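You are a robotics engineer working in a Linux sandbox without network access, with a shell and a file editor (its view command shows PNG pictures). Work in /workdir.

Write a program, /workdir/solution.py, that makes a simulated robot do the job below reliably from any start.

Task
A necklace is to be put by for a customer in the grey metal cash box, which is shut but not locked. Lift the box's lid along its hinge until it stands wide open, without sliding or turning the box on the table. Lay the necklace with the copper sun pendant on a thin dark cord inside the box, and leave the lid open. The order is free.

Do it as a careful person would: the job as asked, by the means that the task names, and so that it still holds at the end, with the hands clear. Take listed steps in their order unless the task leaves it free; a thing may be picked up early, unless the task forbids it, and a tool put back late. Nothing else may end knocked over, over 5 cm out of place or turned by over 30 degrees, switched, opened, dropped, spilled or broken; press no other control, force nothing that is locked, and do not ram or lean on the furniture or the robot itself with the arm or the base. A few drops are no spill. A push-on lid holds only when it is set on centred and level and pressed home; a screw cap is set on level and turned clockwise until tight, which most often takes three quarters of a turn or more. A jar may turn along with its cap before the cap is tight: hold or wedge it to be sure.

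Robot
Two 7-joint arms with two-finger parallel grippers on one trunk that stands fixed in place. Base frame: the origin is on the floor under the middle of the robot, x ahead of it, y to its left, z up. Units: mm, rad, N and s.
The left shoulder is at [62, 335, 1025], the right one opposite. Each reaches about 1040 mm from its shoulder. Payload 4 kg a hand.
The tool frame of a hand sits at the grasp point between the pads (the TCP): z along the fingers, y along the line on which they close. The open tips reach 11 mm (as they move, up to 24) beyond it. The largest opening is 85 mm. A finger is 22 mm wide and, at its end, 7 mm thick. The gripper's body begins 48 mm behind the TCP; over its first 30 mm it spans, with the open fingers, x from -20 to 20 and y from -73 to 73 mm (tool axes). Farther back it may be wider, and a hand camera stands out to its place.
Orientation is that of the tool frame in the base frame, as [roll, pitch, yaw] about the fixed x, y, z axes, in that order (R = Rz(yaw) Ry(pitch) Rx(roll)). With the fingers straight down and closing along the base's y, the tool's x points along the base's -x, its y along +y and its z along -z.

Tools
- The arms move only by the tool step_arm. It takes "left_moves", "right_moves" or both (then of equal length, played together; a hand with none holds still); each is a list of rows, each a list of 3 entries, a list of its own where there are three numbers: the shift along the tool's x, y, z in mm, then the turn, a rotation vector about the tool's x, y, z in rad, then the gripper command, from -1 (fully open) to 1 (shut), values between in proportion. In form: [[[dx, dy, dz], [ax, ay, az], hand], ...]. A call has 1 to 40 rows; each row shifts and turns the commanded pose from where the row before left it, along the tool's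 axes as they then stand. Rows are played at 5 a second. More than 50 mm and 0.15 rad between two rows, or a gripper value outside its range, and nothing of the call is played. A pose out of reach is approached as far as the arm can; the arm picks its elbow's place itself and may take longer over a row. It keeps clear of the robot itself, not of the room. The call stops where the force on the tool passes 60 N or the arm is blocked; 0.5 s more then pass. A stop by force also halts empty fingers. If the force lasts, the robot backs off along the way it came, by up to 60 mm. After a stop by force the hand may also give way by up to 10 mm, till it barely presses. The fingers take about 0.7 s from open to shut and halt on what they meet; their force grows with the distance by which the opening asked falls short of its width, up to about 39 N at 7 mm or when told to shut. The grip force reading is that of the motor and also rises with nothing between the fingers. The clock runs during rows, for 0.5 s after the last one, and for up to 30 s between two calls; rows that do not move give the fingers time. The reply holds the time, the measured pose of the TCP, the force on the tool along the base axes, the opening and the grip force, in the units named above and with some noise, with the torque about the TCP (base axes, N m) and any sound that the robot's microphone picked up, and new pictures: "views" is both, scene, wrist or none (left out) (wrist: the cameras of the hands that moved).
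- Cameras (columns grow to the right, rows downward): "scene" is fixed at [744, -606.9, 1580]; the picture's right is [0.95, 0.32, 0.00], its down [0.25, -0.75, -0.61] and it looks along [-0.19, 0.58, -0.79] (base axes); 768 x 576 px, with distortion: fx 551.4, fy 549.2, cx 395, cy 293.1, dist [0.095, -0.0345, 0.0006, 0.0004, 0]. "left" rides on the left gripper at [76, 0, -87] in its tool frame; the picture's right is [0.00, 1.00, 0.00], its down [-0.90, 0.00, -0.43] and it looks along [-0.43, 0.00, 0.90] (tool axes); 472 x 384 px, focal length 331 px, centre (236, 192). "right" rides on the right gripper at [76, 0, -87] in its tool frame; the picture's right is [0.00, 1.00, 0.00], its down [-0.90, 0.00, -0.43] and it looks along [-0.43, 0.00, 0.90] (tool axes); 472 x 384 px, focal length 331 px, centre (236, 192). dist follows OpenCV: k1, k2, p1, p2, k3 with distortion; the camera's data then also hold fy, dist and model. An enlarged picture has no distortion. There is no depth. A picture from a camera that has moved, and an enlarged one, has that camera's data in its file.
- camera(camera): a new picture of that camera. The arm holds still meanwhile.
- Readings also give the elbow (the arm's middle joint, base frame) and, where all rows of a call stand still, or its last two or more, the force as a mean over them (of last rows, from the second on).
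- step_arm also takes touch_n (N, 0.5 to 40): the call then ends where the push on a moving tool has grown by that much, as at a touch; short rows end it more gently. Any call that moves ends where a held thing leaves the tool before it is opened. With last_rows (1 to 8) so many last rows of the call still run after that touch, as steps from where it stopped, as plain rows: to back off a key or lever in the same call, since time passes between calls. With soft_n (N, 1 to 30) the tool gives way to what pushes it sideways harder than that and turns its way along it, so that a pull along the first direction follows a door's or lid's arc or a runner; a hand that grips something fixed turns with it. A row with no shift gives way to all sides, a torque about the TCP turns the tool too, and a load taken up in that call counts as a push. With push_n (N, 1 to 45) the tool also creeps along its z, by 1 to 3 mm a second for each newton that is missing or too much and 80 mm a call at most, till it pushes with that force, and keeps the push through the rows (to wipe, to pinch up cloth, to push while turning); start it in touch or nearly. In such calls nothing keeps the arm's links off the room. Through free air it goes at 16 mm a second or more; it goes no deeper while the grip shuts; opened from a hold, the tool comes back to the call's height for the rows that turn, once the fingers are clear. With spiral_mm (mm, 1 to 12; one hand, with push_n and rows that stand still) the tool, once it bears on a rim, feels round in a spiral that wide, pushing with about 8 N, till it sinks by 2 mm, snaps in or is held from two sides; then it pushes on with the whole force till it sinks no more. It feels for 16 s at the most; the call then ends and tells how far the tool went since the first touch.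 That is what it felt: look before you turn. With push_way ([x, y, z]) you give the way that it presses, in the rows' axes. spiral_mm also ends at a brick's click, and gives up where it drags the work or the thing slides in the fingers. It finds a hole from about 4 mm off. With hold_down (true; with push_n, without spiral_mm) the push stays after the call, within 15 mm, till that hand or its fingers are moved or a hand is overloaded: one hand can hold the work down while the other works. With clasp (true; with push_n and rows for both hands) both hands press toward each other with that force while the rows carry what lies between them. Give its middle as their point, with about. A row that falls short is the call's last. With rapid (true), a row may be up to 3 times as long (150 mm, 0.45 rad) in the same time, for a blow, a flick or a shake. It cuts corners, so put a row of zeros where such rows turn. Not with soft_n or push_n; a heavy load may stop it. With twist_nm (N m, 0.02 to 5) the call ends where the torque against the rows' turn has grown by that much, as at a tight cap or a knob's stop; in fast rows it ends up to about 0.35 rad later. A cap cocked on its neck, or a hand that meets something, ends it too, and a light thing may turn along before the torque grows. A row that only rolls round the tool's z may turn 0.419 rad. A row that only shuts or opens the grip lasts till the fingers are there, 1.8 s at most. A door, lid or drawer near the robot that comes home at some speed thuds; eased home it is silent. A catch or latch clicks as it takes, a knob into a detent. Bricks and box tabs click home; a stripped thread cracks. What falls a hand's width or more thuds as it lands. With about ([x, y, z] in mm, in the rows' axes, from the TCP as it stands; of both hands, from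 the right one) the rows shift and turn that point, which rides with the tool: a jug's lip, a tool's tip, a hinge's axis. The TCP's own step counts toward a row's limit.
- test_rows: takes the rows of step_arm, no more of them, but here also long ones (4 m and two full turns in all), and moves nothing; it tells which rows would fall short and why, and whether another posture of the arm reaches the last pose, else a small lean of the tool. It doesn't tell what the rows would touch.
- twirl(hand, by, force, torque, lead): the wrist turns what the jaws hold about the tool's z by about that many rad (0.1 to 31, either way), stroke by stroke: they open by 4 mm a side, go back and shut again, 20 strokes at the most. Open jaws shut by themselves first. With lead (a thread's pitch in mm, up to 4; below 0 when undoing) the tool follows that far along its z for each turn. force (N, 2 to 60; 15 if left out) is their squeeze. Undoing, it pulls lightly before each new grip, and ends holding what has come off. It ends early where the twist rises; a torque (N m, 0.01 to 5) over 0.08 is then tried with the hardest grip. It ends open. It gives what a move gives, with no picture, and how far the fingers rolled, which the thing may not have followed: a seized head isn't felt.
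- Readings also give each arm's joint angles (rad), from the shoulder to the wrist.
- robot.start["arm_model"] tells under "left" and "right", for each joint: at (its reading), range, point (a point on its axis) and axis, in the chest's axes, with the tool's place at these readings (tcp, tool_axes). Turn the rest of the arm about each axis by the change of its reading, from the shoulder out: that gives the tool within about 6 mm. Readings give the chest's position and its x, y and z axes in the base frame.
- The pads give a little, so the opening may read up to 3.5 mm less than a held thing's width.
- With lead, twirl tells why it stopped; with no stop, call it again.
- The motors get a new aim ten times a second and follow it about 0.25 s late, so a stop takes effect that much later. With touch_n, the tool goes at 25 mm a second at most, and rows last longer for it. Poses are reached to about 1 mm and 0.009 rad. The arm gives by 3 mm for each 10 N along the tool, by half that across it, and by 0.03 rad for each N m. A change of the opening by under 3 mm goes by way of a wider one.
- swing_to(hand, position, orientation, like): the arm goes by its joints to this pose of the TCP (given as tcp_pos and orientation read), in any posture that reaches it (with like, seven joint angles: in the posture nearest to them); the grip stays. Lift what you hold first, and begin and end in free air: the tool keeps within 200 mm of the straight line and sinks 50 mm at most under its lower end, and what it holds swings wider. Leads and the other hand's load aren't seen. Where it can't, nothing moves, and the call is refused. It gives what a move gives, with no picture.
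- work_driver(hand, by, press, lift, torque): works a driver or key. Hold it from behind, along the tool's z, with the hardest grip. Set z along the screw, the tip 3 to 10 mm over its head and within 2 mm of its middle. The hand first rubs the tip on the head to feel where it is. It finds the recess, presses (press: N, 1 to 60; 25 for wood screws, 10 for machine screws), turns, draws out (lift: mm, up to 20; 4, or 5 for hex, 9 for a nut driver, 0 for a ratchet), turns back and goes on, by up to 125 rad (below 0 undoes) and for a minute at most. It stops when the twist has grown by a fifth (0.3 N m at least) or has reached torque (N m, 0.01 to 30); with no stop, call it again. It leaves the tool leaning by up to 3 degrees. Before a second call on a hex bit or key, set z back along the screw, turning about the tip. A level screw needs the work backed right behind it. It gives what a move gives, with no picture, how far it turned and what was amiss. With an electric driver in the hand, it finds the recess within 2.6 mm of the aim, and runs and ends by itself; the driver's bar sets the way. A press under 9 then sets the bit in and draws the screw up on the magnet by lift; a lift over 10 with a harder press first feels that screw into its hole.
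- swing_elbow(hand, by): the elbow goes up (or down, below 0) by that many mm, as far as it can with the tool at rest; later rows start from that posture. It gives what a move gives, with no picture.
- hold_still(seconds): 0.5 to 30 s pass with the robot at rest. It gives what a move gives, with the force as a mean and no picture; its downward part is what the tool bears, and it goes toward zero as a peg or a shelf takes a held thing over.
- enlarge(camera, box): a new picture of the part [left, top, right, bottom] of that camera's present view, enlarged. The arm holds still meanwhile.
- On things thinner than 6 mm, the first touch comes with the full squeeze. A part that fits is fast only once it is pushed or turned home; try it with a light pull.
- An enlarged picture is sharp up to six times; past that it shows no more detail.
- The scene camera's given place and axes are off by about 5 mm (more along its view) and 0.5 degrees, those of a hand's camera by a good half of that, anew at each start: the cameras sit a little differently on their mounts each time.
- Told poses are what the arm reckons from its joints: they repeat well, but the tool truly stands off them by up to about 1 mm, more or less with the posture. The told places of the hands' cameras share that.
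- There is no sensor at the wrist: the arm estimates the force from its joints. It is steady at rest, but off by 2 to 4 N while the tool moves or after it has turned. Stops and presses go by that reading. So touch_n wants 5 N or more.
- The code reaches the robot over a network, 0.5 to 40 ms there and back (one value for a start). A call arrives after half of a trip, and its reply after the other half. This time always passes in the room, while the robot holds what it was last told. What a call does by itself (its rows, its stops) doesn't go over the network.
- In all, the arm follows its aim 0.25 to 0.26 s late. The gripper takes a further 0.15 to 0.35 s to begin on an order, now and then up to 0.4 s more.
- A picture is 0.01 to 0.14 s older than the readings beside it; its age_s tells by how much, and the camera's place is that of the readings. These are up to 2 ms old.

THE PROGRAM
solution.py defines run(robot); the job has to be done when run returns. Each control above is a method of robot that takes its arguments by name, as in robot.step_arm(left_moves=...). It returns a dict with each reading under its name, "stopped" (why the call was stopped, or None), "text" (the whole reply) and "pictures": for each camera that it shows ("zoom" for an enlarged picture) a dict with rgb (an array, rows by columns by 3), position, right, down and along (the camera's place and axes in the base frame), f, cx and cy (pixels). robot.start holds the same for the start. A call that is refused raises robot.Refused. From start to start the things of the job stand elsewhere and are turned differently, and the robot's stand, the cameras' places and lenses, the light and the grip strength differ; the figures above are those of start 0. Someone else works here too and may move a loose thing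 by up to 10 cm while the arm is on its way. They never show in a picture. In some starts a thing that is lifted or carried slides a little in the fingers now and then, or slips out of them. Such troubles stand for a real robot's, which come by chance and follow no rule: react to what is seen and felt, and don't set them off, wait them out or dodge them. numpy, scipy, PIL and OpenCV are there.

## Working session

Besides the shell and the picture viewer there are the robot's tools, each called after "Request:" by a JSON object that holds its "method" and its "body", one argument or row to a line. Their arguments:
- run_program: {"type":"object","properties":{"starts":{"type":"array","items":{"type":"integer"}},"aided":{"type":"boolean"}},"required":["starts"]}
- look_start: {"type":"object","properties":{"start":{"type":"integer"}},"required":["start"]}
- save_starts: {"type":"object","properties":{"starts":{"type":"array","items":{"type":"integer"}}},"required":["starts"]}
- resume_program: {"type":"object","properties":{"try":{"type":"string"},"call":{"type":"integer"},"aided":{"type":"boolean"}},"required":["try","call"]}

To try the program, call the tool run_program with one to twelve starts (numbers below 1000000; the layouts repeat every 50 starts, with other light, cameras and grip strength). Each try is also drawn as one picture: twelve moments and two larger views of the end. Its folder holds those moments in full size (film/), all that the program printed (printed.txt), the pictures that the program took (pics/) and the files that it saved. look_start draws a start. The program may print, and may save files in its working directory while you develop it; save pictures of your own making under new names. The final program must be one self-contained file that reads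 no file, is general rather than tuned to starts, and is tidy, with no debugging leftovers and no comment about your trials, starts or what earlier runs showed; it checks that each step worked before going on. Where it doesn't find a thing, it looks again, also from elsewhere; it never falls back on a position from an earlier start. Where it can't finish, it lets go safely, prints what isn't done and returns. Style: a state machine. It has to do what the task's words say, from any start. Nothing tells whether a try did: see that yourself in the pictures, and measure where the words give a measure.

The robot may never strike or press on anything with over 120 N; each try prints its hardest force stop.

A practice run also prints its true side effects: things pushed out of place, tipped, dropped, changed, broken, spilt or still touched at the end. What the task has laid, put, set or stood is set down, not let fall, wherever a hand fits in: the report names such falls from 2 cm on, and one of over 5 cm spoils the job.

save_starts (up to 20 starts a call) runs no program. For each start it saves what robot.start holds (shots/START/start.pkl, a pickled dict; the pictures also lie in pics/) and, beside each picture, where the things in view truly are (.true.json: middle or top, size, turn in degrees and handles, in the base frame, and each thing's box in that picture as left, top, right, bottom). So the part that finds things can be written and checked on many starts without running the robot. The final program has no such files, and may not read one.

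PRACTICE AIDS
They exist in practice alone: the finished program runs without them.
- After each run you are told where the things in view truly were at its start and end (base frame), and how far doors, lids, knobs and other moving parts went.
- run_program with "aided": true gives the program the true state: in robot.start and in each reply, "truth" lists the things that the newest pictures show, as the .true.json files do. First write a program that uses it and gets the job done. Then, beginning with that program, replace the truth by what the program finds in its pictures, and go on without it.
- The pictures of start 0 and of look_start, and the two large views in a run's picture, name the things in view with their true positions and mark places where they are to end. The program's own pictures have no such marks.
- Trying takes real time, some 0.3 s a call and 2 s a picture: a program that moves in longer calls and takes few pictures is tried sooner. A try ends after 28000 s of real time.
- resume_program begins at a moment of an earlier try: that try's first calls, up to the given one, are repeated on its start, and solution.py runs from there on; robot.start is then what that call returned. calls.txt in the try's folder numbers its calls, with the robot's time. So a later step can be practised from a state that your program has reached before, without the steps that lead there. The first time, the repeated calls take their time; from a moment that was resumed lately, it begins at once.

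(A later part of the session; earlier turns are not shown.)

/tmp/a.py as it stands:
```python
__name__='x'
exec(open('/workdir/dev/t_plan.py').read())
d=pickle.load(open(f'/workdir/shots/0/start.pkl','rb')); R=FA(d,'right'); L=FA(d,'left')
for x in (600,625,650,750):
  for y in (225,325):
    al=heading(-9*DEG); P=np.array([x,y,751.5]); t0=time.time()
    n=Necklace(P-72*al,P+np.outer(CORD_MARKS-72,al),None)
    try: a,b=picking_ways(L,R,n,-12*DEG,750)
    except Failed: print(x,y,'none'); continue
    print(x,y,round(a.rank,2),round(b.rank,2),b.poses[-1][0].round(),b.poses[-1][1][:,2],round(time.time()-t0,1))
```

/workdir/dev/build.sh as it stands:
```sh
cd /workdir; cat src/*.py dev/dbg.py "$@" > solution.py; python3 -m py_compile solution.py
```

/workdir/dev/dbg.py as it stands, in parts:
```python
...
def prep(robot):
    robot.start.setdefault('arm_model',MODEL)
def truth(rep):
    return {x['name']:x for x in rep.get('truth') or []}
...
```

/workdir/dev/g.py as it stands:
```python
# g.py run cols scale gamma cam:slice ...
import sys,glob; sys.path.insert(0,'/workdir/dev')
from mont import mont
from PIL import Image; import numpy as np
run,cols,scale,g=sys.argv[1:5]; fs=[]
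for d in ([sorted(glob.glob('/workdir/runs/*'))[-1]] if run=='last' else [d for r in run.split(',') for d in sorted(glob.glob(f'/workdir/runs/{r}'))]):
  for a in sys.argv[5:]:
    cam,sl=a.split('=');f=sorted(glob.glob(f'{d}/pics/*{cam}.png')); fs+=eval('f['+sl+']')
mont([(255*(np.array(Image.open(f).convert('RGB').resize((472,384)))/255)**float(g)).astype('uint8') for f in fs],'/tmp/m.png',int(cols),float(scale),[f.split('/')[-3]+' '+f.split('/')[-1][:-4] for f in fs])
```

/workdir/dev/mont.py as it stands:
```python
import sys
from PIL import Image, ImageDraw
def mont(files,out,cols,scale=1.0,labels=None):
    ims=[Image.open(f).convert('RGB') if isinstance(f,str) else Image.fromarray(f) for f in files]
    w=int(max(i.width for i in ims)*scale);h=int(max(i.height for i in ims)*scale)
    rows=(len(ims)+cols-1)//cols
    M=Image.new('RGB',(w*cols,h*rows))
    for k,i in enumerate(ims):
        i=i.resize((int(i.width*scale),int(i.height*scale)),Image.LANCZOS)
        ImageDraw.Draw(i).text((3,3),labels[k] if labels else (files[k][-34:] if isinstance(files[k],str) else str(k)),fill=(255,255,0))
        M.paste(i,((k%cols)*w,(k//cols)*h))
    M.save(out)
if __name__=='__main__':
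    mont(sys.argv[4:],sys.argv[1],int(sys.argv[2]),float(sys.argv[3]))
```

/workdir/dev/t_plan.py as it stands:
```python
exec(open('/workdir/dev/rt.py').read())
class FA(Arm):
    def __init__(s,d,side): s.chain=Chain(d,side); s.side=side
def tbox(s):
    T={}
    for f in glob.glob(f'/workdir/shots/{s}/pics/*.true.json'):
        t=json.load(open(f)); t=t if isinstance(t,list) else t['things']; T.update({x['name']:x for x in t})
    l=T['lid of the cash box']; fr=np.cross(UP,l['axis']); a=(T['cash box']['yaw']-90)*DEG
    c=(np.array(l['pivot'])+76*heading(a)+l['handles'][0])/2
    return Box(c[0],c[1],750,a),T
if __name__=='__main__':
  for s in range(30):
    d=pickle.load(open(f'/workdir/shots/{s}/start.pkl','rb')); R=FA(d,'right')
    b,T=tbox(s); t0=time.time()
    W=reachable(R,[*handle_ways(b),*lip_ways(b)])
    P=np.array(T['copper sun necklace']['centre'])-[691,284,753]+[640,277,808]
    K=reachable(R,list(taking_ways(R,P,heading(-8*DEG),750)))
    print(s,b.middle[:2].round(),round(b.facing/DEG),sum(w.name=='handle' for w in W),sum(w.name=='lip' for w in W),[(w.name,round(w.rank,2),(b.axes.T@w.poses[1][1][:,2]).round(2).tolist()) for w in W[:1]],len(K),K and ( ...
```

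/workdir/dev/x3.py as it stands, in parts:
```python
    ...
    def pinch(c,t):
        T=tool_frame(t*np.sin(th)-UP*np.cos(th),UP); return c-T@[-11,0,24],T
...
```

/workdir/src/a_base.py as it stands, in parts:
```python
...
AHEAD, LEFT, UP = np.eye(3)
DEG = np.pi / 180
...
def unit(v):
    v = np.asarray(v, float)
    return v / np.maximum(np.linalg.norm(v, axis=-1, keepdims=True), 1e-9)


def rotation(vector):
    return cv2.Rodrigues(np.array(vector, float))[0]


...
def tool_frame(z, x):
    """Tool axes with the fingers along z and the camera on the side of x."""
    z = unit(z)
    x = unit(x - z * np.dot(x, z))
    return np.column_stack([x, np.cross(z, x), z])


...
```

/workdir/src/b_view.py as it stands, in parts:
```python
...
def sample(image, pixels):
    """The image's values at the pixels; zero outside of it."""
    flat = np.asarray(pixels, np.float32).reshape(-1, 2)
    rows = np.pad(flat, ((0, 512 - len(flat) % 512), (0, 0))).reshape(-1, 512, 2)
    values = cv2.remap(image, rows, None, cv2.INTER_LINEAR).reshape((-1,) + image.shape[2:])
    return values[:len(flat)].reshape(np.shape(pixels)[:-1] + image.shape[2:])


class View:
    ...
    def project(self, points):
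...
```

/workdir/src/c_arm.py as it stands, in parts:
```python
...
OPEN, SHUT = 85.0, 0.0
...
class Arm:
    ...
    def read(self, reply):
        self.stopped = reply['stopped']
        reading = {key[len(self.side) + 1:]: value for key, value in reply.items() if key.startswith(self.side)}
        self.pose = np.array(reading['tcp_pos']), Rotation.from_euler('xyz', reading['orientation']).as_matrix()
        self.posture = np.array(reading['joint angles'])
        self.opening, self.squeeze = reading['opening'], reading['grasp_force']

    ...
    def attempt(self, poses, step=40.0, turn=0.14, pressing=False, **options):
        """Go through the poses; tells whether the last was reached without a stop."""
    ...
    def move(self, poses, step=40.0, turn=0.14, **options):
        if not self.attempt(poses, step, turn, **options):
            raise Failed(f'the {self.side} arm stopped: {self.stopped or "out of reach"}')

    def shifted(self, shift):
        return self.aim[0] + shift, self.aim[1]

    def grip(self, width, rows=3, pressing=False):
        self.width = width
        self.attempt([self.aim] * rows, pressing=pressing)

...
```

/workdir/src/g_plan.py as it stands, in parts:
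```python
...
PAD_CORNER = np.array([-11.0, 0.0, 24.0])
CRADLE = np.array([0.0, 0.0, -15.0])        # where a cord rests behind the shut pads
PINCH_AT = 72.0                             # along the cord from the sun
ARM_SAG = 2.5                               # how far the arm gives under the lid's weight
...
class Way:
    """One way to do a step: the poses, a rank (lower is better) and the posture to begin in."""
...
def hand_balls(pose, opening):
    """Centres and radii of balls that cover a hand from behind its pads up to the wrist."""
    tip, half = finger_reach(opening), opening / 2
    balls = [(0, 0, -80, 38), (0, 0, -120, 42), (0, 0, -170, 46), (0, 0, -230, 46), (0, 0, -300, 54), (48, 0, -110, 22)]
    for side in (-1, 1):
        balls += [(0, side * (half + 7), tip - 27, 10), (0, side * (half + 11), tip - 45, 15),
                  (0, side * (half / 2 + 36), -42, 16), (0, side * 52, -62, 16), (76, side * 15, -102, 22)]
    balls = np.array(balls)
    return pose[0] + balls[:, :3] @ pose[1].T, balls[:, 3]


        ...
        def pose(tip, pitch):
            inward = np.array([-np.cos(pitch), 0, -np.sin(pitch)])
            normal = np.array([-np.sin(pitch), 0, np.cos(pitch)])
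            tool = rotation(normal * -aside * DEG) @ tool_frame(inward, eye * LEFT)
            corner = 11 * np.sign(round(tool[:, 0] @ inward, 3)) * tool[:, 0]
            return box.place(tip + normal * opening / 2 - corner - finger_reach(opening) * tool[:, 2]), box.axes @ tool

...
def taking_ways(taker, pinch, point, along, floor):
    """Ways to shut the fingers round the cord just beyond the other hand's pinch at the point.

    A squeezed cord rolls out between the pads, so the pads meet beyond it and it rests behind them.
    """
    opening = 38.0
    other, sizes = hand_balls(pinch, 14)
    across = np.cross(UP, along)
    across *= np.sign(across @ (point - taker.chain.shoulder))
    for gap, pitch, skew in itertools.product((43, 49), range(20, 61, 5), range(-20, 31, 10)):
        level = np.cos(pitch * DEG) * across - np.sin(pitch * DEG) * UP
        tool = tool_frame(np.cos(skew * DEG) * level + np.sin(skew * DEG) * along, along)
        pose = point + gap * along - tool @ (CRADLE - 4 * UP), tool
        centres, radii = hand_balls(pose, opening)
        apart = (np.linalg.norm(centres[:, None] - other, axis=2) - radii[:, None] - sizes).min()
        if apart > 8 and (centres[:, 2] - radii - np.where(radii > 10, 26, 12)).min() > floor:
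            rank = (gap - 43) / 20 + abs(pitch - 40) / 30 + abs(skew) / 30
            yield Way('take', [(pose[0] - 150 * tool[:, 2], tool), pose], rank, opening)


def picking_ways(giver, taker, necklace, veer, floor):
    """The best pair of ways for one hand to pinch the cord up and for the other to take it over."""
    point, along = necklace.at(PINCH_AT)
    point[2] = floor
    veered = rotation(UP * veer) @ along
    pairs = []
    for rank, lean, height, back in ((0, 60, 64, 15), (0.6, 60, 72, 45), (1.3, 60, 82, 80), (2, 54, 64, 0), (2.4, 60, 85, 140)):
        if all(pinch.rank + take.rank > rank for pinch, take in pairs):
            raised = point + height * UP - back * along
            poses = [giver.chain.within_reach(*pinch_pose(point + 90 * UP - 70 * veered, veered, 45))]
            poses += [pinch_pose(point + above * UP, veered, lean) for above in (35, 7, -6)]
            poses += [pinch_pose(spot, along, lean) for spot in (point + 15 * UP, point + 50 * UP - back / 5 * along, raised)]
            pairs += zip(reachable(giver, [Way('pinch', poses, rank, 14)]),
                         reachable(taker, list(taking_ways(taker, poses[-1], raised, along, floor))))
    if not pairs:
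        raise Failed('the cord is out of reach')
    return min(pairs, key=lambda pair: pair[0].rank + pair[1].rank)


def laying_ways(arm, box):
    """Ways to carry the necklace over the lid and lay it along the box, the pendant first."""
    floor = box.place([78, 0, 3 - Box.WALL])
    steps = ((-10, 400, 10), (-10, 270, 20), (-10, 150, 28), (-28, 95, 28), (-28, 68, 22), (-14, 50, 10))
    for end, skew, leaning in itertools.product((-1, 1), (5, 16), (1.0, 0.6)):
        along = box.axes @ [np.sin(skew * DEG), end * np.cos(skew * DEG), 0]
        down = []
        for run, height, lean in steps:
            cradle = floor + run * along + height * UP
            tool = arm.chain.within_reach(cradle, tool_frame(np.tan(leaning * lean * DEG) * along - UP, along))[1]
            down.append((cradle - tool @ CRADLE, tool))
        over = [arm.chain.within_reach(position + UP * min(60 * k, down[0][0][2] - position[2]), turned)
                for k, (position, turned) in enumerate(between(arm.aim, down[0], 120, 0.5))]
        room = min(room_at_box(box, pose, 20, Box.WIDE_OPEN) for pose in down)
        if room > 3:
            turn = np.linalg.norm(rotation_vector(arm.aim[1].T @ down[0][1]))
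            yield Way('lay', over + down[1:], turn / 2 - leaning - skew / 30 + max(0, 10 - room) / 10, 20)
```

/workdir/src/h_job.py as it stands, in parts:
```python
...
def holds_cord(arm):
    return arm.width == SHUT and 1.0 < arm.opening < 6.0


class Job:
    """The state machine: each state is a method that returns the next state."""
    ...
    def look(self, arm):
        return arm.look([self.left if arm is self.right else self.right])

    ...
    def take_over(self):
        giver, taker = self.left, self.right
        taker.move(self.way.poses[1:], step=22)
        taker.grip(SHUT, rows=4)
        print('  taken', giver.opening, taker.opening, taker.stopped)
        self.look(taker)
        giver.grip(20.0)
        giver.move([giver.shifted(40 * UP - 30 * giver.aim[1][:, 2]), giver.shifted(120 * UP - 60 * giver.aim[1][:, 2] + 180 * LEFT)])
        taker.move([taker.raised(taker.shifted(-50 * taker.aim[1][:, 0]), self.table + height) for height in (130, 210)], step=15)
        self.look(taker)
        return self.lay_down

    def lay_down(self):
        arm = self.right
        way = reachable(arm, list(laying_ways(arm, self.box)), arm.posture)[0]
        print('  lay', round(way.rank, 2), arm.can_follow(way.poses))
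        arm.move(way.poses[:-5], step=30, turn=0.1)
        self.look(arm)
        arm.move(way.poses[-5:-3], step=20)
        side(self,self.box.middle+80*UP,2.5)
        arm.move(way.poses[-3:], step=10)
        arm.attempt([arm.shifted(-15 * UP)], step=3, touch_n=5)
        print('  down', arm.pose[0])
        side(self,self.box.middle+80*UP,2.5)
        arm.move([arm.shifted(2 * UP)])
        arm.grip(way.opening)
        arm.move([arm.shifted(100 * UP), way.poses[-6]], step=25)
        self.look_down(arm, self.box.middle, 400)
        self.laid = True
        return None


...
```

Request:
{"method": "run_program", "body": {
  "starts": [8,11,23]
}}

```text
start 8: the program ran to its end; ended at 105 s after 61 calls; force stops 0; side effects: none; picture: runs/036_start8/film.png
truly, at the start (base frame, mm): lid of the cash box middle [789.0, -227.0, 828.0], turned to -0.0 degrees (shut 0.0, open 100.0); copper sun necklace middle [791.0, 334.0, 753.0], turned -90.0 degrees; cash box middle [785.0, -227.0, 777.0], turned -86.0 degrees; turquoise shell pendant middle [680.0, 132.0, 757.0], turned -90.0 degrees; drop charm middle [677.0, 163.0, 756.0], turned -90.0 degrees; green stone pendant middle [681.0, 185.0, 759.0], turned -90.0 degrees; dolphin charm middle [686.0, 153.0, 756.0], turned -90.0 degrees; malachite sun pendant middle [685.0, 78.0, 758.0], turned -90.0 degrees; cash box key middle [719.0, -239.0, 785.0], turned to 90.0 degrees (shut 0.0, open 90.0); shell charm middle [702.0, 148.0, 756.0], turned -90.0 degrees; linen liner middle [702.0, 150.0, 753.0], turned -90.0 degrees; lapis sun pendant middle [685.0, 23.0, 758.0], turned -90.0 degrees; seahorse charm middle [709.0, 158.0, 758.0], turned -90.0 degrees; copper sun charm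 middle [716.0, 135.0, 758.0], turned -90.0 degrees; linen liner middle [702.0, 48.0, 754.0], turned -90.0 degrees
truly, at the end (base frame, mm): lid of the cash box middle [902.0, -220.0, 878.0], turned to 100.0 degrees (shut 0.0, open 100.0); copper sun necklace middle [802.0, -196.0, 792.0], turned -166.0 degrees; open cash box top [791.0, -227.0, 753.0], turned -86.0 degrees; cash box middle [786.0, -227.0, 777.0], turned -86.0 degrees; fluted hoop earring middle [688.0, 491.0, 751.0], turned -90.0 degrees; fluted hoop earring middle [686.0, 460.0, 751.0], turned -90.0 degrees; rose quartz earring middle [736.0, 508.0, 754.0], turned -90.0 degrees; cash box key middle [719.0, -239.0, 785.0], turned to 90.0 degrees (shut 0.0, open 90.0); dark moss agate bracelet middle [675.0, 643.0, 771.0], turned -90.0 degrees; peach moonstone bracelet middle [693.0, 654.0, 770.0], turned -90.0 degrees; rose quartz earring middle [743.0, 455.0, 754.0], turned -90.0 degrees; fine rose quartz bracelet middle [711.0, 654.0, 770.0], turned -90.0 degrees; beaded ring earring middle [683.0, 405.0, 752.0], turned -90.0 degrees; silver and seed pearl bracelet middle [729.0, 655.0, 770.0], turned -90.0 degrees; pale jade bracelet middle [747.0, 657.0, 771.0], turned -90.0 degrees; beaded ring earring middle [684.0, 378.0, 752.0], turned -90.0 degrees
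truly, parts that move: lid of the cash box turns from 0 (shut) to 100 (open) degrees: -0 at the start, -0 to 100 on the way, 100 at the end; cash box key turns from 0 (shut) to 90 (open) degrees: 90 at the start, 90 to 90 on the way, 90 at the end; start key of the ultrasonic cleaner slides from 0 (shut) to 2 (open) mm: -0 at the start, -0 to -0 on the way, -0 at the end; lid of the ultrasonic cleaner turns from 0 (shut) to 100 (open) degrees: -0 at the start, -0 to -0 on the way, -0 at the end
  box [ 791.2 -228.8  750.9    3.2] 0.9 1.42
  near lip 1.2 0.8 3.4
  lid 100 0.92 2.6
  scores [2.17, 1.43, 1.41]
  necklace [750.3 326.  751.5] -12
  scores [2.36, 1.67, 1.39]
  again [749.7 326.1 751.5] 0.6 1.8
  lifted 2.7
  taken 2.7 2.4 None
  lay -0.86 True
  down [ 800.5 -215.   796.8]

start 11: the program ran to its end; ended at 111 s after 64 calls; force stops 0; side effects: none; picture: runs/036_start11/film.png
truly, at the start (base frame, mm): lid of the cash box middle [608.0, -419.0, 828.0], turned to -0.0 degrees (shut 0.0, open 100.0); copper sun necklace middle [691.0, 234.0, 753.0], turned -90.0 degrees; cash box middle [611.0, -420.0, 777.0], turned 78.0 degrees; turquoise shell pendant middle [580.0, 32.0, 757.0], turned -90.0 degrees; malachite sun pendant middle [585.0, -22.0, 758.0], turned -90.0 degrees; dolphin charm middle [586.0, 53.0, 756.0], turned -90.0 degrees; drop charm middle [577.0, 63.0, 756.0], turned -90.0 degrees; shell charm middle [602.0, 48.0, 756.0], turned -90.0 degrees; fish bead middle [626.0, 12.0, 757.0], turned -90.0 degrees; copper sun charm middle [616.0, 36.0, 758.0], turned -90.0 degrees; seahorse charm middle [609.0, 58.0, 758.0], turned -90.0 degrees; green stone pendant middle [581.0, 85.0, 759.0], turned -90.0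 degrees; linen liner middle [602.0, 50.0, 753.0], turned -90.0 degrees; linen liner middle [602.0, -52.0, 754.0], turned -90.0 degrees; lapis sun pendant middle [585.0, -77.0, 758.0], turned -90.0 degrees; garnet sun pendant middle [625.0, -50.0, 758.0], turned -90.0 degrees
truly, at the end (base frame, mm): lid of the cash box middle [497.0, -397.0, 878.0], turned to 100.0 degrees (shut 0.0, open 100.0); copper sun necklace middle [597.0, -411.0, 757.0], turned -159.0 degrees; open cash box top [606.0, -420.0, 753.0], turned 78.0 degrees; cash box middle [610.0, -420.0, 777.0], turned 78.0 degrees; fluted hoop earring middle [588.0, 392.0, 751.0], turned -90.0 degrees; rose quartz earring middle [636.0, 409.0, 754.0], turned -90.0 degrees; fluted hoop earring middle [586.0, 360.0, 751.0], turned -90.0 degrees; rose quartz earring middle [643.0, 355.0, 754.0], turned -90.0 degrees; dark moss agate bracelet middle [575.0, 543.0, 771.0], turned -90.0 degrees; peach moonstone bracelet middle [593.0, 554.0, 770.0], turned -90.0 degrees; fine rose quartz bracelet middle [611.0, 554.0, 770.0], turned -90.0 degrees; beaded ring earring middle [583.0, 305.0, 752.0], turned -90.0 degrees; silver and seed pearl bracelet middle [629.0, 555.0, 770.0], turned -90.0 degrees; wire heart earring middle [633.0, 303.0, 752.0], turned -90.0 degrees; pale jade bracelet middle [647.0, 557.0, 771.0], turned -90.0 degrees; wire heart earring middle [700.0, 395.0, 752.0], turned -90.0 degrees
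truly, parts that move: lid of the cash box turns from 0 (shut) to 100 (open) degrees: -0 at the start, -0 to 100 on the way, 100 at the end; cash box key turns from 0 (shut) to 90 (open) degrees: 90 at the start, 90 to 90 on the way, 90 at the end
  box [ 607.7 -419.3  751.3    6.1] 0.93 1.45
  near handle 1.05 0.9 0.2
  grip 8.1
  lid 100 0.77 3.4
  scores [1.92, 1.23, 1.12]
  necklace [650.2 224.  751.5] -12
  scores [2.04, 1.05, 0.98]
  again [649.6 224.9 751.5] 1.54 0.0
  lifted 2.4
  taken 2.4 2.1 None
  lay -0.68 True
  down [ 604.2 -410.1  779.6]

start 23: the program ran to its end; ended at 110 s after 62 calls; force stops 0; side effects: none; picture: runs/036_start23/film.png
truly, at the start (base frame, mm): lid of the cash box middle [772.0, -343.0, 828.0], turned to -0.0 degrees (shut 0.0, open 100.0); copper sun necklace middle [791.0, 284.0, 753.0], turned -90.0 degrees; cash box middle [775.0, -342.0, 777.0], turned 108.0 degrees; turquoise shell pendant middle [680.0, 82.0, 757.0], turned -90.0 degrees; malachite sun pendant middle [685.0, 28.0, 758.0], turned -90.0 degrees; lapis sun pendant middle [685.0, -27.0, 758.0], turned -90.0 degrees; dolphin charm middle [686.0, 103.0, 756.0], turned -90.0 degrees; green stone pendant middle [681.0, 135.0, 759.0], turned -90.0 degrees; linen liner middle [702.0, -2.0, 754.0], turned -90.0 degrees; shell charm middle [702.0, 98.0, 756.0], turned -90.0 degrees; linen liner middle [702.0, 100.0, 753.0], turned -90.0 degrees
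truly, at the end (base frame, mm): lid of the cash box middle [661.0, -376.0, 878.0], turned to 100.0 degrees (shut 0.0, open 100.0); copper sun necklace middle [749.0, -337.0, 757.0], turned -132.0 degrees; open cash box top [767.0, -343.0, 753.0], turned 107.0 degrees; cash box middle [772.0, -342.0, 777.0], turned 107.0 degrees; fluted hoop earring middle [688.0, 441.0, 751.0], turned -90.0 degrees; fluted hoop earring middle [686.0, 410.0, 751.0], turned -90.0 degrees; rose quartz earring middle [736.0, 458.0, 754.0], turned -90.0 degrees; dark moss agate bracelet middle [675.0, 593.0, 771.0], turned -90.0 degrees; peach moonstone bracelet middle [693.0, 604.0, 770.0], turned -90.0 degrees; rose quartz earring middle [743.0, 405.0, 754.0], turned -90.0 degrees; fine rose quartz bracelet middle [711.0, 604.0, 770.0], turned -90.0 degrees; beaded ring earring middle [683.0, 355.0, 752.0], turned -90.0 degrees; silver and seed pearl bracelet middle [729.0, 605.0, 770.0], turned -90.0 degrees; cash box key middle [834.0, -315.0, 785.0], turned to 90.0 degrees (shut 0.0, open 90.0); pale jade bracelet middle [747.0, 607.0, 771.0], turned -90.0 degrees; beaded ring earring middle [684.0, 328.0, 752.0], turned -90.0 degrees
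truly, parts that move: lid of the cash box turns from 0 (shut) to 100 (open) degrees: -0 at the start, -0 to 100 on the way, 100 at the end; cash box key turns from 0 (shut) to 90 (open) degrees: 90 at the start, 90 to 90 on the way, 90 at the end; start key of the ultrasonic cleaner slides from 0 (shut) to 2 (open) mm: -0 at the start, -0 to -0 on the way, -0 at the end
  box [ 770.5 -346.7  749.5    0.3] 0.92 1.15
  near handle 1.67 0.89 1.8
  grip 8.0
  lid 100 0.72 6.6
  scores [1.96, 1.38, 1.34]
  necklace [748.2 274.1 751.5] -12
  scores [2.3, 1.7, 1.36]
  again [748.8 274.7 751.5] 0.6 0.67
  lifted 2.9
  taken 2.9 1.9 None
  lay -0.91 True
  down [ 761.6 -337.1  779.4]
```

```bash
cd /workdir && python3 dev/g.py '036*' 5 .72 .7 right=-4:-2 zoom=-2: right=-1:
```

```text
(no output)
```

View /tmp/m.png

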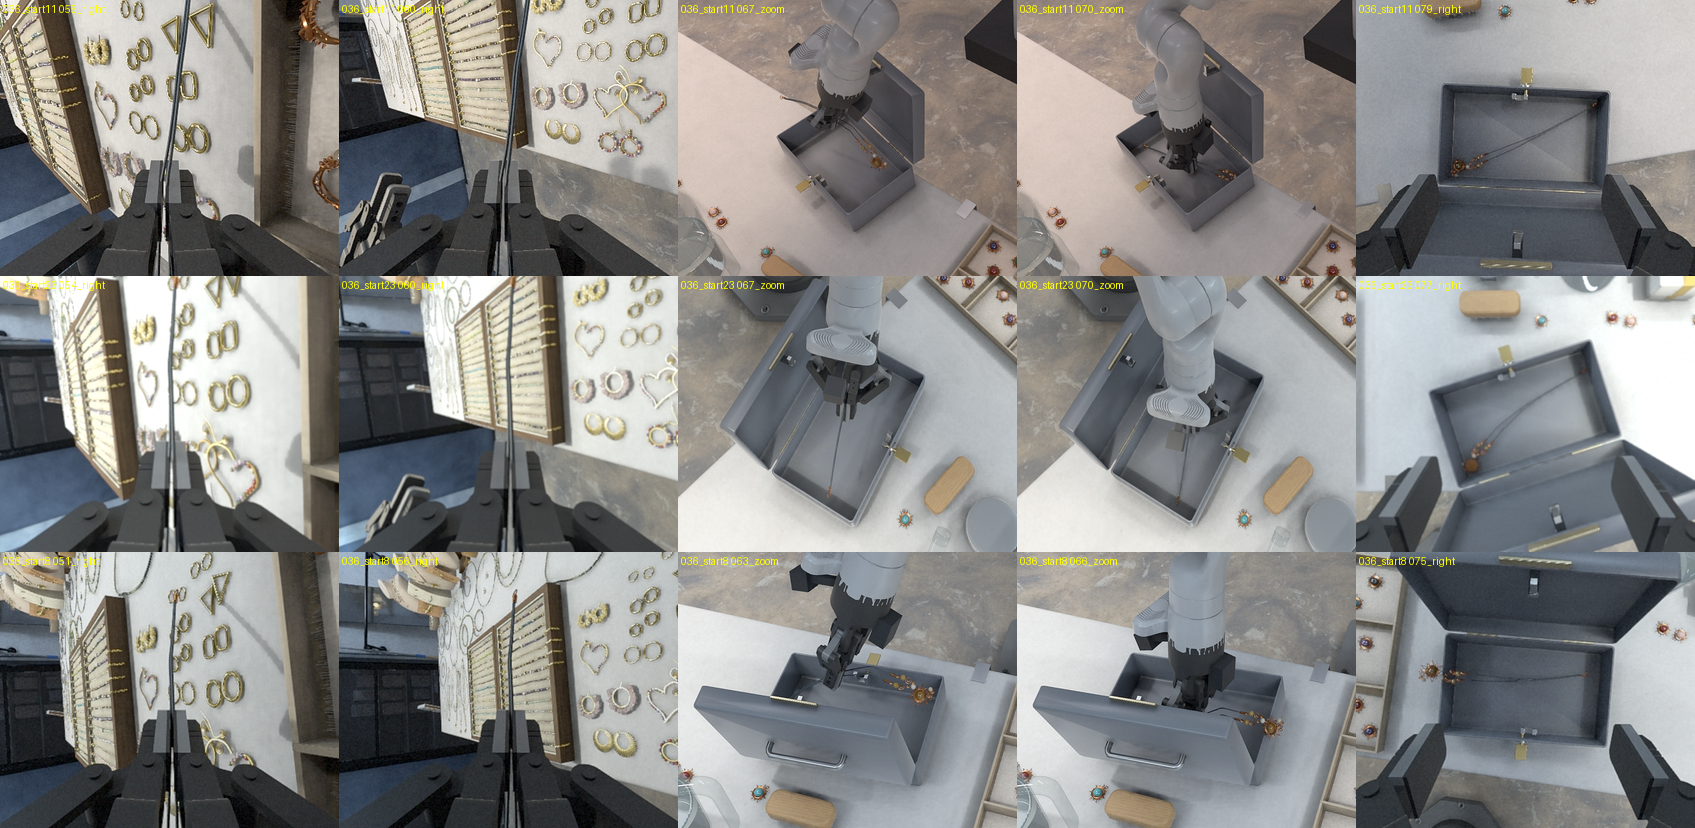

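```bash
cd /workdir && sed -n 28,46p runs/036_start8/calls.txt | tr '\n' ';'; cat > dev/x5.py <<'E'
def run(robot):
    prep(robot); job=Job(robot); L,R=job.left,job.right
    L.width=SHUT;R.width=38
    def shot(k):
        v=job.look(R); c=L.pose[0]+L.pose[1]@PAD_CORNER; a=unit(L.pose[1][:,2]*[1,1,0])
        S,H=np.meshgrid(np.arange(-100,190,.5),np.arange(130,-10,-.5))
        im=np.ascontiguousarray(sample(v.rgb,v.project(c*[1,1,0]+S[...,None]*a+(750+H[...,None])*UP)).astype(np.uint8))
        for s in range(-100,190,20):
            for h in range(0,130,20): cv2.circle(im,((s+100)*2,(130-h)*2),2 if s==0 or h==0 else 1,(0,255,255),-1)
        cv2.imwrite(f'o{k}.png',im[...,::-1]); print(c,L.opening,truth(robot.camera(camera='scene')).get('copper sun necklace'))
    p=R.aim; c=L.pose[0]+L.pose[1]@PAD_CORNER
    R.width=70; R.move([(p[0]-p[1][:,2]*40+AHEAD*20,p[1]@rotation(-LEFT*0.0))])
    shot(0); L.attempt([L.shifted(UP*15)],step=8); shot(1); L.attempt([L.shifted(UP*15)],step=8); shot(2)
E
sh dev/build.sh dev/x5.py
```

```text
28 50.1 s step_arm;29 53.9 s swing_to;30 55.1 s step_arm;31 56.8 s step_arm;32 56.8 s camera;33 60.7 s step_arm;34 61.9 s step_arm;35 63.5 s step_arm;36 64.2 s step_arm;37 65.9 s step_arm;38 70.0 s step_arm;39 71.9 s step_arm;40 73.8 s step_arm;41 73.8 s camera;42 75.4 s step_arm;43 78.3 s step_arm;44 81.4 s step_arm;45 81.4 s camera;46 81.4 s test_rows;
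```

Request:
{"method": "resume_program", "body": {
  "try": "036_start8",
  "call": 38,
  "aided": true
}}

```text
start 8: the program ran to its end; ended at 73 s after 11 calls; force stops 0; side effects: sun cord is still touched; picture: runs/037_start8/film.png
truly, at the start (base frame, mm): lid of the cash box middle [789.0, -227.0, 828.0], turned to -0.0 degrees (shut 0.0, open 100.0); copper sun necklace middle [791.0, 334.0, 753.0], turned -90.0 degrees; cash box middle [785.0, -227.0, 777.0], turned -86.0 degrees; turquoise shell pendant middle [680.0, 132.0, 757.0], turned -90.0 degrees; drop charm middle [677.0, 163.0, 756.0], turned -90.0 degrees; green stone pendant middle [681.0, 185.0, 759.0], turned -90.0 degrees; dolphin charm middle [686.0, 153.0, 756.0], turned -90.0 degrees; malachite sun pendant middle [685.0, 78.0, 758.0], turned -90.0 degrees; cash box key middle [719.0, -239.0, 785.0], turned to 90.0 degrees (shut 0.0, open 90.0); shell charm middle [702.0, 148.0, 756.0], turned -90.0 degrees; linen liner middle [702.0, 150.0, 753.0], turned -90.0 degrees; lapis sun pendant middle [685.0, 23.0, 758.0], turned -90.0 degrees; seahorse charm middle [709.0, 158.0, 758.0], turned -90.0 degrees; copper sun charm middle [716.0, 135.0, 758.0], turned -90.0 degrees; linen liner middle [702.0, 48.0, 754.0], turned -90.0 degrees
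truly, at the end (base frame, mm): lid of the cash box middle [902.0, -220.0, 878.0], turned to 100.0 degrees (shut 0.0, open 100.0); copper sun necklace middle [728.0, 335.0, 805.0], turned -85.0 degrees; cash box middle [786.0, -227.0, 777.0], turned -86.0 degrees; beaded ring earring middle [684.0, 378.0, 752.0], turned -90.0 degrees; wire heart earring middle [734.0, 368.0, 753.0], turned -90.0 degrees; beaded ring earring middle [683.0, 405.0, 752.0], turned -90.0 degrees; copper bangle middle [697.0, 250.0, 756.0], turned -90.0 degrees; green stone pendant middle [681.0, 185.0, 759.0], turned -90.0 degrees; linen liner middle [702.0, 252.0, 754.0], turned -90.0 degrees; wire heart earring middle [733.0, 403.0, 752.0], turned -90.0 degrees; lapis pendant middle [722.0, 182.0, 758.0], turned -90.0 degrees; seahorse charm middle [709.0, 158.0, 758.0], turned -90.0 degrees; drop charm middle [677.0, 163.0, 756.0], turned -90.0 degrees; dolphin charm middle [686.0, 153.0, 756.0], turned -90.0 degrees; garnet stone charm middle [742.0, 193.0, 757.0], turned -90.0 degrees; shell charm middle [702.0, 148.0, 756.0], turned -90.0 degrees
truly, parts that move: lid of the cash box turns from 0 (shut) to 100 (open) degrees: -0 at the start, -0 to 100 on the way, 100 at the end; cash box key turns from 0 (shut) to 90 (open) degrees: 90 at the start, 90 to 90 on the way, 90 at the end; lid of the ultrasonic cleaner turns from 0 (shut) to 100 (open) degrees: -0 at the start, -0 to -0 on the way, -0 at the end
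[705.5 333.2 821.9] 2.7 {'name': 'copper sun necklace', 'centre': [737.0, 335.0, 789.0], 'size': [42.0, 253.0, 7.0], 'yaw': -86.0, 'tilt': 0, 'foot_top_z': [750.0, 829.0]}
[705.5 332.7 836.4] 2.7 {'name': 'copper sun necklace', 'centre': [733.0, 335.0, 797.0], 'size': [42.0, 253.0, 7.0], 'yaw': -85.0, 'tilt': 0, 'foot_top_z': [749.0, 844.0]}
[705.4 332.7 851.8] 2.4 {'name': 'copper sun necklace', 'centre': [728.0, 335.0, 805.0], 'size': [42.0, 253.0, 7.0], 'yaw': -85.0, 'tilt': 0, 'foot_top_z': [749.0, 860.0]}
```

```bash
cd /workdir && d=$(ls -d runs/* | tail -1); python3 dev/mont.py /tmp/m.png 3 1 $(find $d -name 'o?.png' | sort)
```

```text
(no output)
```

View /tmp/m.png

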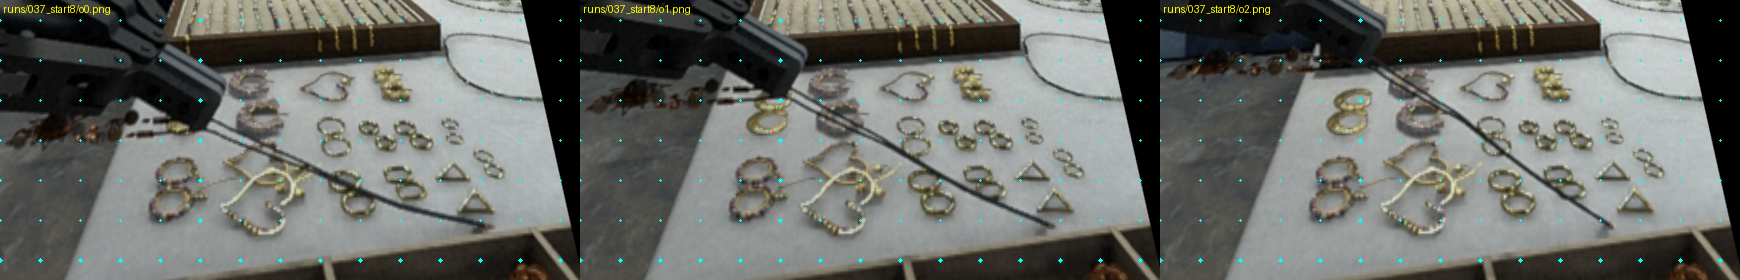

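```bash
cd /workdir && python3 - <<'E'
s=open('src/g_plan.py').read()
a=s.index('    opening = 38.0'); b=s.index('def picking_ways')
s=s[:a]+'''    opening = 36.0
    other, sizes = hand_balls(pinch, 14)
    other, sizes = np.vstack([other, pinch[0] + 12 * pinch[1][:, 2]]), np.append(sizes, 12)
    across = np.cross(UP, along)
    across *= np.sign(across @ (point - taker.chain.shoulder))
    sloping = along - UP * (point[2] - floor) / 155
    for gap, pitch, skew in itertools.product((41, 47), range(20, 61, 5), range(-10, 31, 5)):
        level = np.cos(pitch * DEG) * across - np.sin(pitch * DEG) * UP
        tool = tool_frame(np.cos(skew * DEG) * level + np.sin(skew * DEG) * along, sloping)
        slant = abs(sloping @ tool[:, 2]) / (sloping @ tool[:, 0])
        pose = point + gap * sloping - tool @ CRADLE + (4 + 11 * slant) * tool[:, 2], tool
        centres, radii = hand_balls(pose, opening)
        apart = (np.linalg.norm(centres[:, None] - other, axis=2) - radii[:, None] - sizes).min()
        if apart > 5 and (centres[:, 2] - radii - np.where(radii > 10, 26, 18)).min() > floor:
            rank = (gap - 41) / 20 + abs(pitch - 35) / 50 + 2 * slant ** 2
            yield Way('take', [(pose[0] - 160 * tool[:, 2], tool), pose], rank, opening)


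'''+s[b:]
s=s.replace('((0, 60, 64, 15), (0.6, 60, 72, 45), (1.3, 60, 82, 80), (2, 54, 64, 0), (2.4, 60, 85, 140))','((0, 60, 88, 15), (0.6, 60, 96, 45), (1.4, 60, 104, 80), (2, 54, 88, 0), (3, 60, 110, 150))')
s=s.replace('PINCH_AT = 72.0','PINCH_AT = 70.0')
s=s.replace('(0, 0, -300, 54), (48, 0, -110, 22)]','(0, 0, -300, 54),\n             (48, 0, -110, 22), (-50, 0, -120, 22)]')
s=s.replace("(-28, 68, 22), (-14, 50, 10))","(-28, 68, 24), (-14, 43, 18))")
open('src/g_plan.py','w').write(s)
s=open('src/h_job.py').read()
s=s.replace('''        print('  taken', giver.opening, taker.opening, taker.stopped)
''','''        print('  taken', giver.opening, taker.opening, taker.stopped)
        for _ in range(2):
            if holds_cord(taker):
                taker.grip(10.0)
                taker.move([taker.shifted(6 * taker.aim[1][:, 2])])
                taker.grip(SHUT)
                print('  deeper', giver.opening, taker.opening, taker.stopped)
''')
s=s.replace('''        arm.attempt([arm.shifted(-15 * UP)], step=3, touch_n=5)
        print('  down', arm.pose[0])
''','''        print('  down', arm.pose[0], arm.opening)
''').replace("        arm.move([arm.shifted(2 * UP)])\n","")
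open('src/h_job.py','w').write(s)
E
sed -i 's/for x in (600,625,650,750)/for x in (650,700,750,820)/; s/for y in (225,325)/for y in (225,275,325,400)/' /tmp/a.py; python3 /tmp/a.py | sed 's/np.float64//g;s/array//g'; sh dev/build.sh
```

```text
650 225 1.67 0.03 [673. 238. 803.] [-0.05  0.82 -0.56] 0.6
650 275 1.82 0.09 [675. 289. 803.] [ 0.04  0.82 -0.57] 0.6
650 325 1.71 0.46 [679. 339. 800.] [ 0.21  0.74 -0.64] 0.7
650 400 2.47 0.75 [649. 421. 811.] [ 0.23  0.88 -0.42] 0.9
700 225 0.11 0.17 [727. 239. 802.] [ 0.13  0.81 -0.57] 0.1
700 275 1.81 0.2 [697. 294. 808.] [ 0.13  0.81 -0.57] 0.7
700 325 1.68 0.39 [699. 345. 809.] [ 0.22  0.84 -0.5 ] 0.7
700 400 2.78 0.67 [667. 427. 819.] [ 0.32  0.89 -0.34] 0.9
750 225 0.6 0.33 [749. 245. 807.] [ 0.21  0.79 -0.57] 0.4
750 275 0.6 1.38 [749. 296. 811.] [ 0.23  0.88 -0.42] 0.6
750 325 1.96 0.53 [717. 351. 817.] [ 0.31  0.85 -0.42] 0.7
750 400 4.74 0.54 [648. 437. 821.] [ 0.31  0.85 -0.42] 0.9
820 225 1.4 0.55 [787. 252. 819.] [ 0.32  0.89 -0.34] 0.6
820 275 3.67 0.4 [716. 312. 819.] [ 0.22  0.84 -0.5 ] 1.0
820 325 3.45 0.56 [718. 363. 823.] [ 0.32  0.89 -0.34] 1.0
820 400 none
```

Request:
{"method": "run_program", "body": {
  "starts": [8,0,3,14]
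}}

```text
start 8: the program ran to its end; ended at 104 s after 59 calls; force stops 0; side effects: none; picture: runs/038_start8/film.png
truly, at the start (base frame, mm): lid of the cash box middle [789.0, -227.0, 828.0], turned to -0.0 degrees (shut 0.0, open 100.0); copper sun necklace middle [791.0, 334.0, 753.0], turned -90.0 degrees; cash box middle [785.0, -227.0, 777.0], turned -86.0 degrees; turquoise shell pendant middle [680.0, 132.0, 757.0], turned -90.0 degrees; drop charm middle [677.0, 163.0, 756.0], turned -90.0 degrees; green stone pendant middle [681.0, 185.0, 759.0], turned -90.0 degrees; dolphin charm middle [686.0, 153.0, 756.0], turned -90.0 degrees; malachite sun pendant middle [685.0, 78.0, 758.0], turned -90.0 degrees; cash box key middle [719.0, -239.0, 785.0], turned to 90.0 degrees (shut 0.0, open 90.0); shell charm middle [702.0, 148.0, 756.0], turned -90.0 degrees; linen liner middle [702.0, 150.0, 753.0], turned -90.0 degrees; lapis sun pendant middle [685.0, 23.0, 758.0], turned -90.0 degrees; seahorse charm middle [709.0, 158.0, 758.0], turned -90.0 degrees; copper sun charm middle [716.0, 135.0, 758.0], turned -90.0 degrees; linen liner middle [702.0, 48.0, 754.0], turned -90.0 degrees
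truly, at the end (base frame, mm): lid of the cash box middle [901.0, -220.0, 878.0], turned to 100.0 degrees (shut 0.0, open 100.0); copper sun necklace middle [787.0, -198.0, 791.0], turned -169.0 degrees; open cash box top [790.0, -227.0, 753.0], turned -86.0 degrees; cash box middle [786.0, -227.0, 777.0], turned -86.0 degrees; cash box key middle [719.0, -239.0, 785.0], turned to 90.0 degrees (shut 0.0, open 90.0); fluted hoop earring middle [688.0, 491.0, 751.0], turned -90.0 degrees; dark moss agate bracelet middle [675.0, 643.0, 771.0], turned -90.0 degrees; fluted hoop earring middle [686.0, 460.0, 751.0], turned -90.0 degrees; peach moonstone bracelet middle [693.0, 654.0, 770.0], turned -90.0 degrees; rose quartz earring middle [736.0, 508.0, 754.0], turned -90.0 degrees; fine rose quartz bracelet middle [711.0, 654.0, 770.0], turned -90.0 degrees; beaded ring earring middle [683.0, 405.0, 752.0], turned -90.0 degrees; silver and seed pearl bracelet middle [729.0, 655.0, 770.0], turned -90.0 degrees; rose quartz earring middle [743.0, 455.0, 754.0], turned -90.0 degrees; pale jade bracelet middle [747.0, 657.0, 771.0], turned -90.0 degrees; beaded ring earring middle [684.0, 378.0, 752.0], turned -90.0 degrees
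truly, parts that move: lid of the cash box turns from 0 (shut) to 100 (open) degrees: -0 at the start, -0 to 100 on the way, 100 at the end; cash box key turns from 0 (shut) to 90 (open) degrees: 90 at the start, 90 to 90 on the way, 90 at the end; start key of the ultrasonic cleaner slides from 0 (shut) to 2 (open) mm: -0 at the start, -0 to -0 on the way, -0 at the end; lid of the ultrasonic cleaner turns from 0 (shut) to 100 (open) degrees: -0 at the start, -0 to -0 on the way, -0 at the end
  box [ 791.  -228.9  751.     3.2] 0.92 1.44
  near lip 1.2 0.8 3.2
  lid 100 0.87 2.0
  scores [2.14, 1.53, 1.47]
  necklace [748.5 326.8 751.5] -12
  scores [2.36, 1.71, 1.35]
  again [748.2 326.1 751.5] 1.88 0.53
  lifted 2.4
  taken 2.4 0.0 None
  lay -0.95 True
  down [ 795.3 -218.8  781.2] 0.0

start 0: the program ran to its end; ended at 98 s after 62 calls; force stops 0; side effects: none; picture: runs/038_start0/film.png
truly, at the start (base frame, mm): lid of the cash box middle [667.0, -242.0, 828.0], turned to -0.0 degrees (shut 0.0, open 100.0); copper sun necklace middle [691.0, 284.0, 753.0], turned -90.0 degrees; cash box middle [671.0, -242.0, 777.0], turned 88.0 degrees; cash box key middle [738.0, -238.0, 785.0], turned to 90.0 degrees (shut 0.0, open 90.0); turquoise shell pendant middle [580.0, 82.0, 757.0], turned -90.0 degrees; drop charm middle [577.0, 113.0, 756.0], turned -90.0 degrees; green stone pendant middle [581.0, 135.0, 759.0], turned -90.0 degrees; dolphin charm middle [586.0, 103.0, 756.0], turned -90.0 degrees; malachite sun pendant middle [585.0, 28.0, 758.0], turned -90.0 degrees; shell charm middle [602.0, 98.0, 756.0], turned -90.0 degrees; linen liner middle [602.0, 100.0, 753.0], turned -90.0 degrees; seahorse charm middle [609.0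, 108.0, 758.0], turned -90.0 degrees; copper sun charm middle [616.0, 86.0, 758.0], turned -90.0 degrees; lapis pendant middle [622.0, 132.0, 758.0], turned -90.0 degrees; fish bead middle [626.0, 62.0, 757.0], turned -90.0 degrees; lapis sun pendant middle [585.0, -27.0, 758.0], turned -90.0 degrees
truly, at the end (base frame, mm): lid of the cash box middle [554.0, -239.0, 878.0], turned to 100.0 degrees (shut 0.0, open 100.0); copper sun necklace middle [654.0, -233.0, 757.0], turned -148.0 degrees; open cash box top [665.0, -243.0, 753.0], turned 88.0 degrees; cash box middle [669.0, -243.0, 777.0], turned 88.0 degrees; fluted hoop earring middle [588.0, 442.0, 751.0], turned -90.0 degrees; rose quartz earring middle [636.0, 459.0, 754.0], turned -90.0 degrees; fluted hoop earring middle [586.0, 410.0, 751.0], turned -90.0 degrees; dark moss agate bracelet middle [575.0, 593.0, 771.0], turned -90.0 degrees; rose quartz earring middle [643.0, 405.0, 754.0], turned -90.0 degrees; peach moonstone bracelet middle [593.0, 604.0, 770.0], turned -90.0 degrees; cash box key middle [737.0, -238.0, 785.0], turned to 90.0 degrees (shut 0.0, open 90.0); fine rose quartz bracelet middle [611.0, 604.0, 770.0], turned -90.0 degrees; beaded ring earring middle [583.0, 355.0, 752.0], turned -90.0 degrees; silver and seed pearl bracelet middle [629.0, 605.0, 770.0], turned -90.0 degrees; pale jade bracelet middle [647.0, 607.0, 771.0], turned -90.0 degrees; wire heart earring middle [633.0, 353.0, 752.0], turned -90.0 degrees
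truly, parts that move: lid of the cash box turns from 0 (shut) to 100 (open) degrees: -0 at the start, -0 to 100 on the way, 100 at the end; cash box key turns from 0 (shut) to 90 (open) degrees: 90 at the start, 90 to 90 on the way, 90 at the end
  box [ 664.9 -245.   750.     6.2] 0.93 1.3
  near handle 0.8 0.9 2.8
  grip 8.1
  lid 100 0.76 3.8
  scores [2.06, 1.33, 1.29]
  necklace [648.5 276.4 751.5] -12
  scores [2.1, 1.31, 1.02]
  again [647.1 275.9 751.5] 1.79 0.09
  lifted 2.8
  taken 2.8 0.0 None
  lay -0.81 True
  down [ 661.8 -234.8  779.7] 0.0

start 3: the program ran to its end; ended at 100 s after 58 calls; force stops 0; side effects: none; picture: runs/038_start3/film.png
truly, at the start (base frame, mm): lid of the cash box middle [688.0, -373.0, 828.0], turned to -0.0 degrees (shut 0.0, open 100.0); copper sun necklace middle [741.0, 284.0, 753.0], turned -90.0 degrees; cash box middle [689.0, -377.0, 777.0], turned 12.0 degrees; turquoise shell pendant middle [630.0, 82.0, 757.0], turned -90.0 degrees; drop charm middle [627.0, 113.0, 756.0], turned -90.0 degrees; green stone pendant middle [631.0, 135.0, 759.0], turned -90.0 degrees; dolphin charm middle [636.0, 103.0, 756.0], turned -90.0 degrees; malachite sun pendant middle [635.0, 28.0, 758.0], turned -90.0 degrees; shell charm middle [652.0, 98.0, 756.0], turned -90.0 degrees; linen liner middle [652.0, 100.0, 753.0], turned -90.0 degrees; seahorse charm middle [659.0, 108.0, 758.0], turned -90.0 degrees; lapis sun pendant middle [635.0, -27.0, 758.0], turned -90.0 degrees; copper sun charm middle [666.0, 85.0, 758.0], turned -90.0 degrees; linen liner middle [652.0, -2.0, 754.0], turned -90.0 degrees; fish bead middle [676.0, 62.0, 757.0], turned -90.0 degrees; lapis pendant middle [672.0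, 132.0, 758.0], turned -90.0 degrees
truly, at the end (base frame, mm): lid of the cash box middle [664.0, -261.0, 878.0], turned to 100.0 degrees (shut 0.0, open 100.0); copper sun necklace middle [674.0, -346.0, 784.0], turned -93.0 degrees; open cash box top [687.0, -370.0, 753.0], turned 12.0 degrees; cash box middle [688.0, -375.0, 777.0], turned 12.0 degrees; fluted hoop earring middle [638.0, 441.0, 751.0], turned -90.0 degrees; rose quartz earring middle [686.0, 458.0, 754.0], turned -90.0 degrees; fluted hoop earring middle [636.0, 410.0, 751.0], turned -90.0 degrees; cash box key middle [709.0, -439.0, 785.0], turned to 90.0 degrees (shut 0.0, open 90.0); dark moss agate bracelet middle [625.0, 593.0, 771.0], turned -90.0 degrees; rose quartz earring middle [693.0, 405.0, 754.0], turned -90.0 degrees; peach moonstone bracelet middle [643.0, 604.0, 770.0], turned -90.0 degrees; fine rose quartz bracelet middle [661.0, 604.0, 770.0], turned -90.0 degrees; silver and seed pearl bracelet middle [679.0, 605.0, 770.0], turned -90.0 degrees; beaded ring earring middle [633.0, 355.0, 752.0], turned -90.0 degrees; pale jade bracelet middle [697.0, 607.0, 771.0], turned -90.0 degrees; wire heart earring middle [683.0, 353.0, 752.0], turned -90.0 degrees
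truly, parts that move: lid of the cash box turns from 0 (shut) to 100 (open) degrees: -0 at the start, -0 to 100 on the way, 100 at the end; cash box key turns from 0 (shut) to 90 (open) degrees: 90 at the start, 90 to 90 on the way, 90 at the end
  box [ 686.7 -370.9  750.5    4.9] 0.93 1.52
  near handle 0.0 0.87 0.2
  grip 8.1
  lid 100 0.79 4.3
  scores [2.08, 1.4, 1.35]
  necklace [697.7 274.6 751.5] -12
  scores [2.28, 1.69, 1.3]
  again [697.4 274.9 751.5] 0.24 1.45
  lifted 2.7
  taken 2.7 0.0 None
  lay -0.89 True
  down [ 675.6 -367.8  781.7] 0.0

start 14: the program ran to its end; ended at 91 s after 59 calls; force stops 0; side effects: none; picture: runs/038_start14/film.png
truly, at the start (base frame, mm): lid of the cash box middle [751.0, -465.0, 828.0], turned to -0.0 degrees (shut 0.0, open 100.0); copper sun necklace middle [791.0, 234.0, 753.0], turned -90.0 degrees; cash box middle [750.0, -461.0, 777.0], turned -173.0 degrees; cash box key middle [735.0, -396.0, 785.0], turned to 90.0 degrees (shut 0.0, open 90.0); malachite sun pendant middle [685.0, -22.0, 758.0], turned -90.0 degrees; lapis sun pendant middle [685.0, -77.0, 758.0], turned -90.0 degrees; turquoise shell pendant middle [680.0, 32.0, 757.0], turned -90.0 degrees; dolphin charm middle [686.0, 53.0, 756.0], turned -90.0 degrees; linen liner middle [702.0, -52.0, 754.0], turned -90.0 degrees; green stone pendant middle [681.0, 85.0, 759.0], turned -90.0 degrees
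truly, at the end (base frame, mm): lid of the cash box middle [763.0, -578.0, 878.0], turned to 100.0 degrees (shut 0.0, open 100.0); copper sun necklace middle [736.0, -470.0, 757.0], turned -49.0 degrees; open cash box top [749.0, -467.0, 753.0], turned -173.0 degrees; cash box middle [749.0, -463.0, 777.0], turned -173.0 degrees; cash box key middle [734.0, -397.0, 785.0], turned to 90.0 degrees (shut 0.0, open 90.0); fluted hoop earring middle [688.0, 392.0, 751.0], turned -90.0 degrees; fluted hoop earring middle [686.0, 360.0, 751.0], turned -90.0 degrees; dark moss agate bracelet middle [675.0, 543.0, 771.0], turned -90.0 degrees; rose quartz earring middle [736.0, 409.0, 754.0], turned -90.0 degrees; peach moonstone bracelet middle [693.0, 554.0, 770.0], turned -90.0 degrees; fine rose quartz bracelet middle [711.0, 554.0, 770.0], turned -90.0 degrees; rose quartz earring middle [743.0, 355.0, 754.0], turned -90.0 degrees; beaded ring earring middle [683.0, 305.0, 752.0], turned -90.0 degrees; silver and seed pearl bracelet middle [729.0, 555.0, 770.0], turned -90.0 degrees; pale jade bracelet middle [747.0, 557.0, 771.0], turned -90.0 degrees; beaded ring earring middle [684.0, 278.0, 752.0], turned -90.0 degrees
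truly, parts that move: lid of the cash box turns from 0 (shut) to 100 (open) degrees: -0 at the start, -0 to 100 on the way, 100 at the end; cash box key turns from 0 (shut) to 90 (open) degrees: 90 at the start, 90 to 90 on the way, 90 at the end; start key of the ultrasonic cleaner slides from 0 (shut) to 2 (open) mm: -0 at the start, -0 to -0 on the way, -0 at the end
  box [ 752.4 -465.7  750.5    1.7] 0.92 1.21
  near handle 0.75 0.77 1.4
  grip 8.1
  lid 100 0.87 3.2
  scores [2.42, 1.62, 1.61]
  necklace [747.9 223.6 751.5] -12
  scores [2.47, 1.72, 1.53]
  again [747.1 224.9 751.5] 0.6 0.33
  lifted 2.9
  taken 2.9 0.0 None
  lay -0.66 True
  down [ 742.1 -470.6  780.3] 0.0
```

```bash
cd /workdir && python3 dev/g.py '038*' 4 .72 .7 right=-3:-2 zoom=-2: right=-1:
```

```text
(no output)
```

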